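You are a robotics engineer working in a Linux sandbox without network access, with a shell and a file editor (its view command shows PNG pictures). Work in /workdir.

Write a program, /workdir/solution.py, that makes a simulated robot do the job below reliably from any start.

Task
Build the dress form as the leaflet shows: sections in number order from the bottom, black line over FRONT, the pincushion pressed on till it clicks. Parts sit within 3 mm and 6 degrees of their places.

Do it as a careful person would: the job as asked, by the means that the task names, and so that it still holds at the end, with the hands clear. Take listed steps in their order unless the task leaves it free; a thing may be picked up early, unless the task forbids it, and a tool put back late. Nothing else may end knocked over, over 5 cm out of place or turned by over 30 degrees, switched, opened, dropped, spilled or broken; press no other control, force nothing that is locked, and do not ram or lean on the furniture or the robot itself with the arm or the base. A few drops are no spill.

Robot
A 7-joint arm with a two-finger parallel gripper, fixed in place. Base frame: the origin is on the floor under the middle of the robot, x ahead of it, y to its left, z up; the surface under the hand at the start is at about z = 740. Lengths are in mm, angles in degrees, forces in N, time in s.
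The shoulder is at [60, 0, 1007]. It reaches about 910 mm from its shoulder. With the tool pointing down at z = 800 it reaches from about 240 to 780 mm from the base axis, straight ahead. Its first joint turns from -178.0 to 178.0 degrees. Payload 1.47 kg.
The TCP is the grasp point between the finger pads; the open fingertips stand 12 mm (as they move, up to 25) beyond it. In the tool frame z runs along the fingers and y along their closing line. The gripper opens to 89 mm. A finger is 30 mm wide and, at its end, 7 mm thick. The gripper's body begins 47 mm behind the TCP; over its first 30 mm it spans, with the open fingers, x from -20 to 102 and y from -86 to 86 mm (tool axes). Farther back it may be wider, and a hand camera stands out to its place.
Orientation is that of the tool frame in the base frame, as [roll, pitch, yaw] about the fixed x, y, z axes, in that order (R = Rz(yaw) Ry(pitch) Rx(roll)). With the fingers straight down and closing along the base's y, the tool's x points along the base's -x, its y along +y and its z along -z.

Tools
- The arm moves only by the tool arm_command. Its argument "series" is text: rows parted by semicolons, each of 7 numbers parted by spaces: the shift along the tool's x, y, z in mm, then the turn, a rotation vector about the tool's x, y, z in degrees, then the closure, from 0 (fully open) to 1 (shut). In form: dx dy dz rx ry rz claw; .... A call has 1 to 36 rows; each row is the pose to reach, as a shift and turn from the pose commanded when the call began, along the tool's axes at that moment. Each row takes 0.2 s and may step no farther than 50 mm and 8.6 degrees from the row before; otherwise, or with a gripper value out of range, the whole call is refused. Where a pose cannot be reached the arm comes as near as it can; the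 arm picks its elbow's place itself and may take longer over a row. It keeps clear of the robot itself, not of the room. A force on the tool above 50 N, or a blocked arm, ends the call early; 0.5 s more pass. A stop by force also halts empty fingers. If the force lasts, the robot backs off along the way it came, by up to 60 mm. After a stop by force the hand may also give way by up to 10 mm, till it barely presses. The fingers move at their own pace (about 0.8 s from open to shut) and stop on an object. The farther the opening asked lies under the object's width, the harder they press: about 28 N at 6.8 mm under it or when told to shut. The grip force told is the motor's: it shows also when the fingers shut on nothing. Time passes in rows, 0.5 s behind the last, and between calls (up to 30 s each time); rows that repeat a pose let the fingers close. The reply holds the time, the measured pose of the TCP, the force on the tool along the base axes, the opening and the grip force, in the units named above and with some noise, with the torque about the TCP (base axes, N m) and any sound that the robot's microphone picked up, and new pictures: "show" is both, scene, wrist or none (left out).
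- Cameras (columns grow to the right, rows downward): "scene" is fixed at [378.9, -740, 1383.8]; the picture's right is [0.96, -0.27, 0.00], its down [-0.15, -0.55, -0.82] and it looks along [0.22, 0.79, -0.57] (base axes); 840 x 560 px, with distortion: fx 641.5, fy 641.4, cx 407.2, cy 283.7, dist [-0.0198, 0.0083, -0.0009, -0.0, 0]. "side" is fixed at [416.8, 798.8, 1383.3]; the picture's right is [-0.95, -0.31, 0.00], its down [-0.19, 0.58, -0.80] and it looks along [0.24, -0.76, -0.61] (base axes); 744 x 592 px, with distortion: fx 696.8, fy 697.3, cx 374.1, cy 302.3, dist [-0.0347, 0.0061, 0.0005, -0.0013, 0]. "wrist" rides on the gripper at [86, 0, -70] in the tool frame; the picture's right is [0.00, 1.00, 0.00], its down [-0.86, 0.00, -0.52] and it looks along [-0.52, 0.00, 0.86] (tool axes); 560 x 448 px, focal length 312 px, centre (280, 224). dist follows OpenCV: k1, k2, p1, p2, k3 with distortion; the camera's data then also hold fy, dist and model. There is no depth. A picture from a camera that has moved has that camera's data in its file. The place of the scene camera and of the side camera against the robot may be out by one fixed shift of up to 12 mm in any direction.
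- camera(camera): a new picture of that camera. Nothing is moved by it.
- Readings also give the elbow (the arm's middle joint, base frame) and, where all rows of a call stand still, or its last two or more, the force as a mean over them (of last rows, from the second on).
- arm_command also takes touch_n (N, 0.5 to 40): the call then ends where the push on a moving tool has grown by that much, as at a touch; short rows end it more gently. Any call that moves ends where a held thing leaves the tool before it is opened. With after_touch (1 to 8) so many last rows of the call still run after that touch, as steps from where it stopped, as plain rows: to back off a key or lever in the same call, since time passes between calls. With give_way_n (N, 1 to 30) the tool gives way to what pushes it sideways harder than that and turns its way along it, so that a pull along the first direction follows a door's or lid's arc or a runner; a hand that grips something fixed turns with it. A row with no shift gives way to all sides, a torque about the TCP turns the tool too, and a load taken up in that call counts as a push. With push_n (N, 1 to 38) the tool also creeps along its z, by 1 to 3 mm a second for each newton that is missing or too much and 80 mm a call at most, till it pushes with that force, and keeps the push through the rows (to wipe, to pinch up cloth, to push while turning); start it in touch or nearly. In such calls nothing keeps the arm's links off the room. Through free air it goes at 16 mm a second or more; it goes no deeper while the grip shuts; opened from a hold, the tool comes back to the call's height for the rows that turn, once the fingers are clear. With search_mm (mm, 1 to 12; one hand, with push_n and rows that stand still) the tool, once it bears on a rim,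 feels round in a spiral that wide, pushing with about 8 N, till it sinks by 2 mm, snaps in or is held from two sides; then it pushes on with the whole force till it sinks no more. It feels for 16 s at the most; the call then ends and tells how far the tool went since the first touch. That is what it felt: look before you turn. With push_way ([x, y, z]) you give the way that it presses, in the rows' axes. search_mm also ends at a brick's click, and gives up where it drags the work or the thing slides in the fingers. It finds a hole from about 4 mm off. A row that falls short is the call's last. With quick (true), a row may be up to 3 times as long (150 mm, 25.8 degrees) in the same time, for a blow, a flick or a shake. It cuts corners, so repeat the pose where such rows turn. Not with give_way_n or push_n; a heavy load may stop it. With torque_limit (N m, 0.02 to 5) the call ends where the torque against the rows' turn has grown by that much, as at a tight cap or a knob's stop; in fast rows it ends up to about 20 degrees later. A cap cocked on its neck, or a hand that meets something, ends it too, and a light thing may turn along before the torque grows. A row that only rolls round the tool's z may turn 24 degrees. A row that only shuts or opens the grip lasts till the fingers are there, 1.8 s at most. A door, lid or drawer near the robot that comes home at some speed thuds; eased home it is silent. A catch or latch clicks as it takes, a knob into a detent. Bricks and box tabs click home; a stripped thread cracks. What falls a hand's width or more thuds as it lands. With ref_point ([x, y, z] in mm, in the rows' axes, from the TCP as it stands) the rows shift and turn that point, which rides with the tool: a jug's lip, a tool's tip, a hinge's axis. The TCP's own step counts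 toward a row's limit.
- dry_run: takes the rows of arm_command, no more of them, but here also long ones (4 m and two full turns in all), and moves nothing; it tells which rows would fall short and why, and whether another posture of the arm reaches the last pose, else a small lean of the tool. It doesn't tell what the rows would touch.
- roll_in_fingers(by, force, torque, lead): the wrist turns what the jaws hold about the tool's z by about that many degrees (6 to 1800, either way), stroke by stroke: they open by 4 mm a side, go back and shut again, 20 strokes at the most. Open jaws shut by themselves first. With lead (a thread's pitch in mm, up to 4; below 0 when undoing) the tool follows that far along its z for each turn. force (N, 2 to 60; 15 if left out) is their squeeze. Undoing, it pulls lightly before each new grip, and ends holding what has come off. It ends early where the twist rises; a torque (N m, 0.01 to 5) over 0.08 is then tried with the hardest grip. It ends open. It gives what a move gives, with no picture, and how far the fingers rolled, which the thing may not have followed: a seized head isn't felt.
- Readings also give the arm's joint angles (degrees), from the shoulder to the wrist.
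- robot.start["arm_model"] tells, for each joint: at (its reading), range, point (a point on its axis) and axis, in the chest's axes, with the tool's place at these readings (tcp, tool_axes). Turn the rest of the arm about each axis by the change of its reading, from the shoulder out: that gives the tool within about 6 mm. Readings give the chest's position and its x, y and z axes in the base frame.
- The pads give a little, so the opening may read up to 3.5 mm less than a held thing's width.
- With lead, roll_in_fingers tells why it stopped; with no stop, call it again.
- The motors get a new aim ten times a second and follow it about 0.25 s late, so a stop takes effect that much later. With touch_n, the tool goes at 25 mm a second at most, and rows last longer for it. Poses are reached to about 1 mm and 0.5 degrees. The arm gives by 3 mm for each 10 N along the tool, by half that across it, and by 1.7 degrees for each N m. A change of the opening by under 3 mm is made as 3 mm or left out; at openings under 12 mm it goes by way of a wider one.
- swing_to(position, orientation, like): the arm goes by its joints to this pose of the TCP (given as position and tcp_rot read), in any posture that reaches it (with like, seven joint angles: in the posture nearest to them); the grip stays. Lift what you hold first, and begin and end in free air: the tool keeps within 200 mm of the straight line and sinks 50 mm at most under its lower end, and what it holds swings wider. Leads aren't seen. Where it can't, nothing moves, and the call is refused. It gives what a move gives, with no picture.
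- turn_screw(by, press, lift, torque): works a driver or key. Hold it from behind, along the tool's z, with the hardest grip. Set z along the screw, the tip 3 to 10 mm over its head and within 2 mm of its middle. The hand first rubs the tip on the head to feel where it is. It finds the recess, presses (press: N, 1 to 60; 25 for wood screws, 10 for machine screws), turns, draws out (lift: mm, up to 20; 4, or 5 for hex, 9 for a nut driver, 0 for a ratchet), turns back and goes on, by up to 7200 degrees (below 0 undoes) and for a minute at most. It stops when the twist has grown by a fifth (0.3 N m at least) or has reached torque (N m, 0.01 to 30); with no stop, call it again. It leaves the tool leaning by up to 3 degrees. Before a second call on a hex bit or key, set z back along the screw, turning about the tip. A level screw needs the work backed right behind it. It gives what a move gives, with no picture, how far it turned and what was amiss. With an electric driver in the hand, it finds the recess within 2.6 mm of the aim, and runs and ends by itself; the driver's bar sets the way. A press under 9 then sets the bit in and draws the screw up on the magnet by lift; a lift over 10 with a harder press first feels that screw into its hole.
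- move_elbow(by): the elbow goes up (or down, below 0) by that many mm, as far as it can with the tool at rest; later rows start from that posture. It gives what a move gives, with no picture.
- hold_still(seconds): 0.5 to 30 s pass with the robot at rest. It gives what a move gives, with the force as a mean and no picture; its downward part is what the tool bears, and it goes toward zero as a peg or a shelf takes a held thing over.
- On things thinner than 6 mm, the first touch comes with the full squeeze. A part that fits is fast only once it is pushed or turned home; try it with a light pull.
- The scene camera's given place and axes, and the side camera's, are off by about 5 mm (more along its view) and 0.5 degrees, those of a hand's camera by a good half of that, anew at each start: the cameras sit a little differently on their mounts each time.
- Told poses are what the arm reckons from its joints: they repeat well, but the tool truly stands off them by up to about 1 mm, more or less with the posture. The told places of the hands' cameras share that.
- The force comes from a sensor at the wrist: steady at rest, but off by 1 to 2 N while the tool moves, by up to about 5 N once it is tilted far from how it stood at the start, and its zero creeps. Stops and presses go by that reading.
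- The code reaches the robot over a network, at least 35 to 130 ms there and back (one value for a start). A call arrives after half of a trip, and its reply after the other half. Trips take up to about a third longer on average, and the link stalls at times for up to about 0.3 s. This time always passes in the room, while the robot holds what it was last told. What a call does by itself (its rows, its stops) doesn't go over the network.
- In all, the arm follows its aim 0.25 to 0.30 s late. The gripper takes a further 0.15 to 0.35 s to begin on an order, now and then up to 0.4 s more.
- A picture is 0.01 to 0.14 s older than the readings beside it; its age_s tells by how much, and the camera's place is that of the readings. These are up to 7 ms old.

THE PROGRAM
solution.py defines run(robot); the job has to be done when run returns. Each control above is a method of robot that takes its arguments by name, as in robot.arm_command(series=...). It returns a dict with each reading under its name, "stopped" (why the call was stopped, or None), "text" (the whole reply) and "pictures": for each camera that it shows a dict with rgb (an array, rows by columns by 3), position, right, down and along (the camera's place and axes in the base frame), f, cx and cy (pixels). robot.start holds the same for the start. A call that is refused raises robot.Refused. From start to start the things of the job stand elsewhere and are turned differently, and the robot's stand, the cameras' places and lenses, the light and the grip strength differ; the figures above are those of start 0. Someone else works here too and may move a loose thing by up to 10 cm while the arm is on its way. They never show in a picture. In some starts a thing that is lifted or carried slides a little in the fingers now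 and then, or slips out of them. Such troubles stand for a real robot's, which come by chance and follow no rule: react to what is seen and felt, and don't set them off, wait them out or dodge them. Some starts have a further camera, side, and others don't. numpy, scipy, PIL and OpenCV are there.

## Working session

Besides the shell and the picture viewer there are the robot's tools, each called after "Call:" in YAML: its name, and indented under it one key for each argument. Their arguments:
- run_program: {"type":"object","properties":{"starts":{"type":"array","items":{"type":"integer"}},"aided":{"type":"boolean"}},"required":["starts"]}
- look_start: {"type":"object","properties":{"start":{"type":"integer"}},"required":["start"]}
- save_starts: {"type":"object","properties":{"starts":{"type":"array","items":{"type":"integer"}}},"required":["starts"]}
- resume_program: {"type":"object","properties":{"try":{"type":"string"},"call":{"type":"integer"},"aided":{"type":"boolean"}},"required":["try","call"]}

Start 0 reads:
t: 0.0
position: [299.4, 291.7, 1014.4]
tcp_rot: [180.0, -0.1, -179.9]
force: [0.0, 0.0, 0.0]
moment: [0.0, 0.0, 0.0]
gripper_width: 88.7
finger_force: 0.1
joint angles: [49.8, -19.3, 0.6, 128.6, 0.3, 70.8, -129.7]
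elbow: [28.9, -36.2, 1301.0]
chest position: [0.2, 0.0, 1007.0]
chest axes: [[1.0, 0.0004, 0.0], [-0.0004, 1.0, 0.0], [0.0, 0.0, 1.0]]
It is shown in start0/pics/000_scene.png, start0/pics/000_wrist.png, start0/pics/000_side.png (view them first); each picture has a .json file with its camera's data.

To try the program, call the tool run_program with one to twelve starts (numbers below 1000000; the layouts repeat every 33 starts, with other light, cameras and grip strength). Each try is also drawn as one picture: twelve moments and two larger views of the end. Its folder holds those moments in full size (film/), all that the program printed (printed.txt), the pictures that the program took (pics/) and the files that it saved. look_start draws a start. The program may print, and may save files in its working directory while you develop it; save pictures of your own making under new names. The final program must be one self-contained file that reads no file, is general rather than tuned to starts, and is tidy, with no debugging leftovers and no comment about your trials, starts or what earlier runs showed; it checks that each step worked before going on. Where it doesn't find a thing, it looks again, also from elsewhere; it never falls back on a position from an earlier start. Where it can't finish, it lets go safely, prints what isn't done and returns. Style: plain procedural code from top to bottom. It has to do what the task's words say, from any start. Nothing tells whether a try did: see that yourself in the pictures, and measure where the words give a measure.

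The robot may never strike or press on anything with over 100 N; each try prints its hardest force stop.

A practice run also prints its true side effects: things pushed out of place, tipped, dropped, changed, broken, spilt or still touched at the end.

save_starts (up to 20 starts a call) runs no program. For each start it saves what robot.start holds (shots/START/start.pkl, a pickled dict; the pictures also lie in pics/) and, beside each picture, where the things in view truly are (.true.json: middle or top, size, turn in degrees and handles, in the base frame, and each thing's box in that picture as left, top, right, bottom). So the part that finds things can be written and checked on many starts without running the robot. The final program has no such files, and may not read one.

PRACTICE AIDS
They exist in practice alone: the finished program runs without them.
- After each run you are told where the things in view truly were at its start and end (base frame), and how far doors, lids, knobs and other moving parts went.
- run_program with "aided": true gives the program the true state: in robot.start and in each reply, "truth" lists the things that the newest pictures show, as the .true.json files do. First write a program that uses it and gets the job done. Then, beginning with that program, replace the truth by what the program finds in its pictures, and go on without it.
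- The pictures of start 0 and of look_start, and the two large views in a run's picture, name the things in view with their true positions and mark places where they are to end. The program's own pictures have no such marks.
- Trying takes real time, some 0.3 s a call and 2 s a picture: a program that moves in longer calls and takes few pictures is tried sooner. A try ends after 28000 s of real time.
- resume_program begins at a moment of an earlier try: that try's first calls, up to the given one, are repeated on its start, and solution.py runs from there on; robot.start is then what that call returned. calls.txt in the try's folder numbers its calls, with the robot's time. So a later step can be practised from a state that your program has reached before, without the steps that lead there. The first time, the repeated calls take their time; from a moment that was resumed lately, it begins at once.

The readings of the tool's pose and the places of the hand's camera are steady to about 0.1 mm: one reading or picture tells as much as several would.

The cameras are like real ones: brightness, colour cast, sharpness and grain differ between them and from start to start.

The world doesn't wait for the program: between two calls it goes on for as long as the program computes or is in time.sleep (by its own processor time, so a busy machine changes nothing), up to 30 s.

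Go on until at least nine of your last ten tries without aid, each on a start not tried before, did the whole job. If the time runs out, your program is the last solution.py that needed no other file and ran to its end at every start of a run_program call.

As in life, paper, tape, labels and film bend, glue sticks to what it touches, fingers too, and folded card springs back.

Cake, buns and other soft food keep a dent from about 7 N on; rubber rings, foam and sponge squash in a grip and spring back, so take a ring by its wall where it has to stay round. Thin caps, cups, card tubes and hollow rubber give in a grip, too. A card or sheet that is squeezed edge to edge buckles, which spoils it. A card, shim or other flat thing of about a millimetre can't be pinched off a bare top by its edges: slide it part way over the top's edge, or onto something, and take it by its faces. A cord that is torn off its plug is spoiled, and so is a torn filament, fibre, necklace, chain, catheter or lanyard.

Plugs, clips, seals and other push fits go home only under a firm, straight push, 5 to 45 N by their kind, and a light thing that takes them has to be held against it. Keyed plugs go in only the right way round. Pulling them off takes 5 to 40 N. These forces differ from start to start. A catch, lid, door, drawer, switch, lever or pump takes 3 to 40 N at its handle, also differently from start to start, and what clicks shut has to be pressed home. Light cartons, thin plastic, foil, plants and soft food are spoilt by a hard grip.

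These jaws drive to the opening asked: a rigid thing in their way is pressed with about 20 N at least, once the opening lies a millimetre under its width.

```bash
cd /workdir; ls -laR . | head -50; nproc; free -g; python3 -c "import cv2, scipy, numpy; print(cv2.__version__, scipy.__version__, numpy.__version__)"; for f in start0/pics/*.json; do echo $f; cat $f; echo; done
```

```text
.:
total 16
drwxr-xr-x  4 agent agent 4096 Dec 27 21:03 .
drwxr-xr-x 22 root  root  4096 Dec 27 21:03 ..
drwxr-xr-x  2 agent agent 4096 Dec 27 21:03 pics
drwxr-xr-x  3 agent agent 4096 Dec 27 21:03 start0

./pics:
total 8
drwxr-xr-x 2 agent agent 4096 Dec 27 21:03 .
drwxr-xr-x 4 agent agent 4096 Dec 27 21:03 ..

./start0:
total 12
drwxr-xr-x 3 agent agent 4096 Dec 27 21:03 .
drwxr-xr-x 4 agent agent 4096 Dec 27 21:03 ..
drwxr-xr-x 2 agent agent 4096 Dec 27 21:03 pics

./start0/pics:
total 1592
drwxr-xr-x 2 agent agent   4096 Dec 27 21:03 .
drwxr-xr-x 3 agent agent   4096 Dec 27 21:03 ..
-rw-r--r-- 1 agent agent    273 Jan  1  1970 000_scene.json
-rw-r--r-- 1 agent agent 651994 Jan  1  1970 000_scene.png
-rw-r--r-- 1 agent agent    276 Jan  1  1970 000_side.json
-rw-r--r-- 1 agent agent 586774 Jan  1  1970 000_side.png
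-rw-r--r-- 1 agent agent    192 Jan  1  1970 000_wrist.json
-rw-r--r-- 1 agent agent 364241 Jan  1  1970 000_wrist.png
2
               total        used        free      shared  buff/cache   available
Mem:               3           0           3           0           0           3
Swap:              0           0           0
4.12.0 1.16.1 2.3.5
start0/pics/000_scene.json
{"position": [378.9, -740.0, 1383.8], "right": [0.9641, -0.2656, 0.0], "down": [-0.1525, -0.5534, -0.8188], "along": [0.2175, 0.7894, -0.574], "f": 641.5, "cx": 407.2, "cy": 283.7, "fy": 641.4, "dist": [-0.0198, 0.0083, -0.0009, -0.0, 0], "model": "radial", "age_s": 0.033}
start0/pics/000_side.json
{"position": [416.8, 798.8, 1383.3], "right": [-0.9515, -0.3078, 0.0], "down": [-0.1865, 0.5765, -0.7955], "along": [0.2448, -0.7569, -0.6059], "f": 696.8, "cx": 374.1, "cy": 302.3, "fy": 697.3, "dist": [-0.0347, 0.0061, 0.0005, -0.0013, 0], "model": "radial", "age_s": 0.039}
start0/pics/000_wrist.json
{"position": [213.1, 292.0, 1084.2], "right": [-0.0017, 1.0, 0.0001], "down": [0.8564, 0.0014, 0.5163], "along": [0.5163, 0.001, -0.8564], "f": 312.2, "cx": 280.0, "cy": 224.0, "age_s": 0.034}
```

View /workdir/start0/pics/000_scene.png

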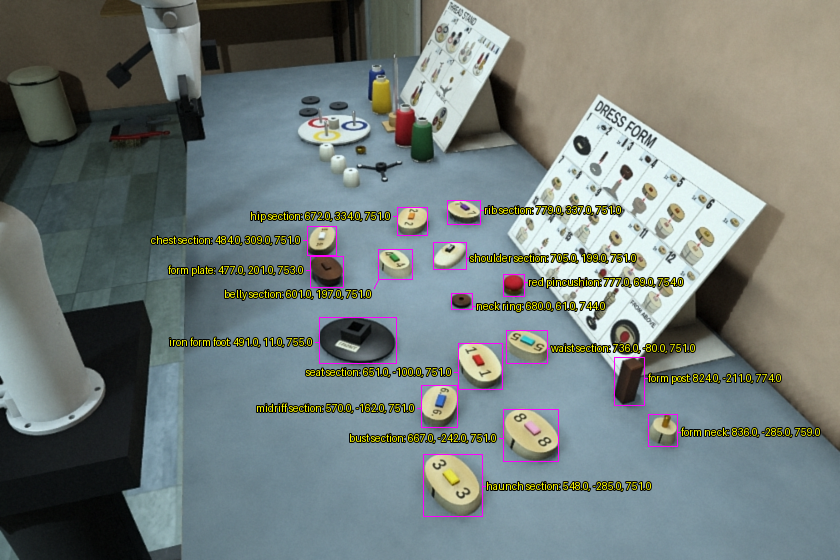

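View /workdir/start0/pics/000_wrist.png

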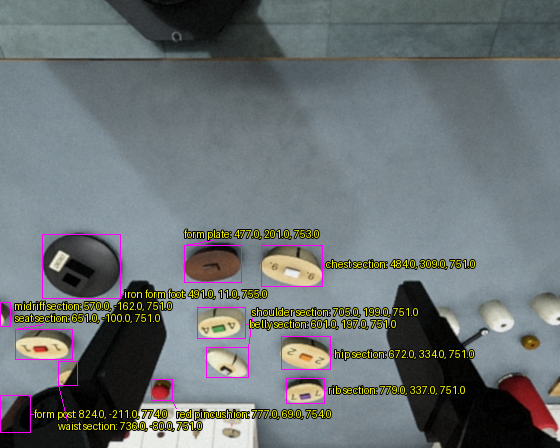

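View /workdir/start0/pics/000_side.png

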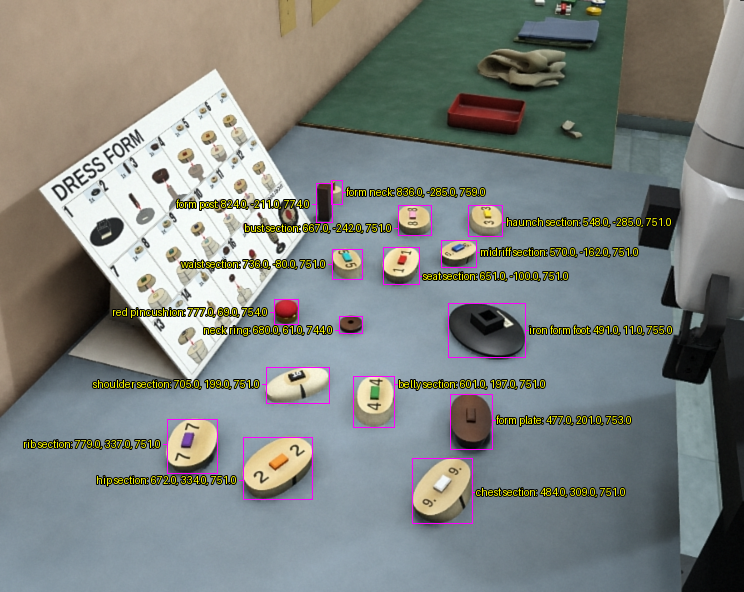

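Call:
save_starts:
  starts: [0,1,2,3,4,5,6,7,8,9,10,11,12,13,14,15,16,17,18,19]

```text
shots/0: start.pkl, pics/000_scene.true.json, pics/000_wrist.true.json, pics/000_side.true.json
shots/1: start.pkl, pics/000_scene.true.json, pics/000_wrist.true.json, pics/000_side.true.json
shots/2: start.pkl, pics/000_scene.true.json, pics/000_wrist.true.json, pics/000_side.true.json
shots/3: start.pkl, pics/000_scene.true.json, pics/000_wrist.true.json, pics/000_side.true.json
shots/4: start.pkl, pics/000_scene.true.json, pics/000_wrist.true.json, pics/000_side.true.json
shots/5: start.pkl, pics/000_scene.true.json, pics/000_wrist.true.json, pics/000_side.true.json
shots/6: start.pkl, pics/000_scene.true.json, pics/000_wrist.true.json, pics/000_side.true.json
shots/7: start.pkl, pics/000_scene.true.json, pics/000_wrist.true.json, pics/000_side.true.json
shots/8: start.pkl, pics/000_scene.true.json, pics/000_wrist.true.json, pics/000_side.true.json
shots/9: start.pkl, pics/000_scene.true.json, pics/000_wrist.true.json, pics/000_side.true.json
shots/10: start.pkl, pics/000_scene.true.json, pics/000_wrist.true.json, pics/000_side.true.json
shots/11: start.pkl, pics/000_scene.true.json, pics/000_wrist.true.json, pics/000_side.true.json
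shots/12: start.pkl, pics/000_scene.true.json, pics/000_wrist.true.json, pics/000_side.true.json
shots/13: start.pkl, pics/000_scene.true.json, pics/000_wrist.true.json, pics/000_side.true.json
shots/14: start.pkl, pics/000_scene.true.json, pics/000_wrist.true.json, pics/000_side.true.json
shots/15: start.pkl, pics/000_scene.true.json, pics/000_wrist.true.json, pics/000_side.true.json
shots/16: start.pkl, pics/000_scene.true.json, pics/000_wrist.true.json, pics/000_side.true.json
shots/17: start.pkl, pics/000_scene.true.json, pics/000_wrist.true.json, pics/000_side.true.json
shots/18: start.pkl, pics/000_scene.true.json, pics/000_wrist.true.json, pics/000_side.true.json
shots/19: start.pkl, pics/000_scene.true.json, pics/000_wrist.true.json, pics/000_side.true.json
```

Call:
look_start:
  start: 1

```text
t: 0.0
position: [386.2, -200.7, 1052.0]
tcp_rot: [179.9, 0.1, -180.0]
force: [0.0, 0.0, 0.0]
moment: [0.0, 0.0, 0.0]
gripper_width: 88.7
finger_force: 0.1
joint angles: [-37.7, -18.8, 5.1, 121.9, 1.9, 76.8, 146.7]
elbow: [27.1, 31.0, 1301.0]
chest position: [0.1, -0.2, 1007.1]
chest axes: [[1.0, 0.0, 0.0], [0.0, 1.0, 0.0], [0.0, 0.0, 1.0]]
pictures: runs/002_start1/pics/000_scene.png, runs/002_start1/pics/000_wrist.png, runs/002_start1/pics/000_side.png
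```

```bash
cd /workdir; cat shots/0/pics/000_scene.true.json; echo; python3 -c "
import pickle
s=pickle.load(open('shots/0/start.pkl','rb'))
for k,v in s.items():
    if k=='pictures':
        for c,p in v.items(): print(c,{a:(b.shape if hasattr(b,'shape') and b.size>10 else b) for a,b in p.items()})
    else: print(k,v)
"
```

```text
{"time_s": 0.0, "things": [{"name": "iron form foot", "centre": [491.0, 11.0, 755.0], "size": [124.0, 99.0, 30.0], "yaw": -41.0, "tilt": 0, "foot_top_z": [740.0, 770.0], "box": [319, 317, 396, 363]}, {"name": "form post", "centre": [824.0, -211.0, 774.0], "size": [20.0, 20.0, 68.0], "yaw": 6.0, "tilt": 0, "foot_top_z": [740.0, 808.0], "box": [614, 357, 644, 405]}, {"name": "form plate", "centre": [477.0, 201.0, 753.0], "size": [78.0, 50.0, 26.0], "yaw": 103.0, "tilt": 0, "foot_top_z": [740.0, 766.0], "box": [310, 256, 343, 287]}, {"name": "seat section", "centre": [651.0, -100.0, 751.0], "size": [84.0, 54.0, 23.0], "yaw": -87.0, "tilt": 0, "foot_top_z": [740.0, 763.0], "box": [458, 343, 502, 389]}, {"name": "hip section", "centre": [672.0, 334.0, 751.0], "size": [86.0, 57.0, 23.0], "yaw": -116.0, "tilt": 0, "foot_top_z": [740.0, 763.0], "box": [397, 207, 427, 235]}, {"name": "haunch section", "centre": [548.0, -285.0, 751.0], "size": [86.0, 57.0, 23.0], "yaw": -73.0, "tilt": 0, "foot_top_z": [740.0, 763.0], "box": [423, 454, 482, 516]}, {"name": "belly section", "centre": [601.0, 197.0, 751.0], "size": [78.0, 52.0, 23.0], "yaw": -75.0, "tilt": 0, "foot_top_z": [740.0, 763.0], "box": [378, 249, 412, 279]}, {"name": "waist section", "centre": [736.0, -80.0, 751.0], "size": [66.0, 45.0, 23.0], "yaw": 127.0, "tilt": 0, "foot_top_z": [740.0, 763.0], "box": [506, 330, 547, 363]}, {"name": "midriff section", "centre": [570.0, -162.0, 751.0], "size":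 [64.0, 46.0, 23.0], "yaw": -122.0, "tilt": 0, "foot_top_z": [740.0, 763.0], "box": [421, 385, 457, 427]}, {"name": "rib section", "centre": [779.0, 337.0, 751.0], "size": [72.0, 56.0, 23.0], "yaw": -74.0, "tilt": 0, "foot_top_z": [740.0, 763.0], "box": [447, 200, 480, 224]}, {"name": "bust section", "centre": [667.0, -242.0, 751.0], "size": [76.0, 58.0, 23.0], "yaw": -74.0, "tilt": 0, "foot_top_z": [740.0, 763.0], "box": [503, 409, 558, 461]}, {"name": "chest section", "centre": [484.0, 309.0, 751.0], "size": [86.0, 55.0, 23.0], "yaw": -109.0, "tilt": 0, "foot_top_z": [740.0, 763.0], "box": [307, 226, 336, 255]}, {"name": "shoulder section", "centre": [705.0, 199.0, 751.0], "size": [86.0, 46.0, 23.0], "yaw": -137.0, "tilt": 0, "foot_top_z": [740.0, 763.0], "box": [433, 242, 466, 269]}, {"name": "form neck", "centre": [836.0, -285.0, 759.0], "size": [34.0, 29.0, 38.0], "yaw": -46.0, "tilt": 0, "foot_top_z": [740.0, 778.0], "box": [648, 414, 677, 446]}, {"name": "neck ring", "centre": [680.0, 61.0, 744.0], "size": [33.0, 33.0, 9.0], "yaw": 144.0, "tilt": 0, "foot_top_z": [740.0, 749.0], "box": [451, 293, 472, 309]}, {"name": "red pincushion", "centre": [777.0, 69.0, 754.0], "size": [35.0, 35.0, 27.0], "yaw": -37.0, "tilt": 0, "foot_top_z": [740.0, 767.0], "box": [503, 274, 524, 296]}]}
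stopped None
text t: 0.0
position: [299.4, 291.7, 1014.4]
tcp_rot: [180.0, -0.1, -179.9]
force: [0.0, 0.0, 0.0]
moment: [0.0, 0.0, 0.0]
gripper_width: 88.7
finger_force: 0.1
joint angles: [49.8, -19.3, 0.6, 128.6, 0.3, 70.8, -129.7]
elbow: [28.9, -36.2, 1301.0]
chest position: [0.2, 0.0, 1007.0]
chest axes: [[1.0, 0.0004, 0.0], [-0.0004, 1.0, 0.0], [0.0, 0.0, 1.0]]
t 0.0
position [299.4, 291.7, 1014.4]
tcp_rot [180.0, -0.1, -179.9]
force [0.0, 0.0, 0.0]
moment [0.0, 0.0, 0.0]
gripper_width 88.7
finger_force 0.1
joint angles [49.8, -19.3, 0.6, 128.6, 0.3, 70.8, -129.7]
elbow [28.9, -36.2, 1301.0]
chest position [0.2, 0.0, 1007.0]
chest axes [[1.0, 0.0004, 0.0], [-0.0004, 1.0, 0.0], [0.0, 0.0, 1.0]]
scene {'position': array([ 378.9, -740. , 1383.8]), 'right': array([ 0.9641, -0.2656,  0.    ]), 'down': array([-0.1525, -0.5534, -0.8188]), 'along': array([ 0.2175,  0.7894, -0.574 ]), 'f': 641.5, 'cx': 407.2, 'cy': 283.7, 'fy': 641.4, 'dist': array([-0.0198,  0.0083, -0.0009, -0.    ,  0.    ]), 'model': 'radial', 'age_s': 0.033, 'rgb': (560, 840, 3)}
wrist {'position': array([ 213.1,  292. , 1084.2]), 'right': array([-1.7e-03,  1.0e+00,  1.0e-04]), 'down': array([0.8564, 0.0014, 0.5163]), 'along': array([ 0.5163,  0.001 , -0.8564]), 'f': 312.2, 'cx': 280.0, 'cy': 224.0, 'age_s': 0.034, 'rgb': (448, 560, 3)}
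side {'position': array([ 416.8,  798.8, 1383.3]), 'right': array([-0.9515, -0.3078,  0.    ]), 'down': array([-0.1865,  0.5765, -0.7955]), 'along': array([ 0.2448, -0.7569, -0.6059]), 'f': 696.8, 'cx': 374.1, 'cy': 302.3, 'fy': 697.3, 'dist': array([-0.0347,  0.0061,  0.0005, -0.0013,  0.    ]), 'model': 'radial', 'age_s': 0.039, 'rgb': (592, 744, 3)}
arm_model {'at': [49.83, -19.3, 0.65, 128.55, 0.3, 70.79, -129.7], 'range': [[-175.0, 175.0], [-116.0, 118.0], [-175.0, 175.0], [-3.0, 181.0], [-175.0, 175.0], [-95.0, 178.0], [-175.0, 175.0]], 'point': [[60.0, 0.0, 0.0], [60.0, 0.0, 0.0], [-2.5, -74.0, 276.5], [29.0, -35.7, 293.9], [251.4, 233.2, 254.1], [251.4, 233.2, 254.1], [299.7, 291.7, 157.1]], 'axis': [[0.0, 0.0, 1.0], [-0.7642, 0.645, 0.0], [-0.2132, -0.2525, 0.9438], [-0.771, 0.6368, -0.0037], [0.6022, 0.7271, -0.3298], [-0.7699, 0.6382, 0.0012], [-0.0014, 0.0002, -1.0]], 'slides': [False, False, False, False, False, False, False], 'tcp': [299.5, 291.7, 7.3], 'tool_axes': [[-1.0, -0.0008, 0.0014], [-0.0008, 1.0, 0.0002], [-0.0014, 0.0002, -1.0]]}
```

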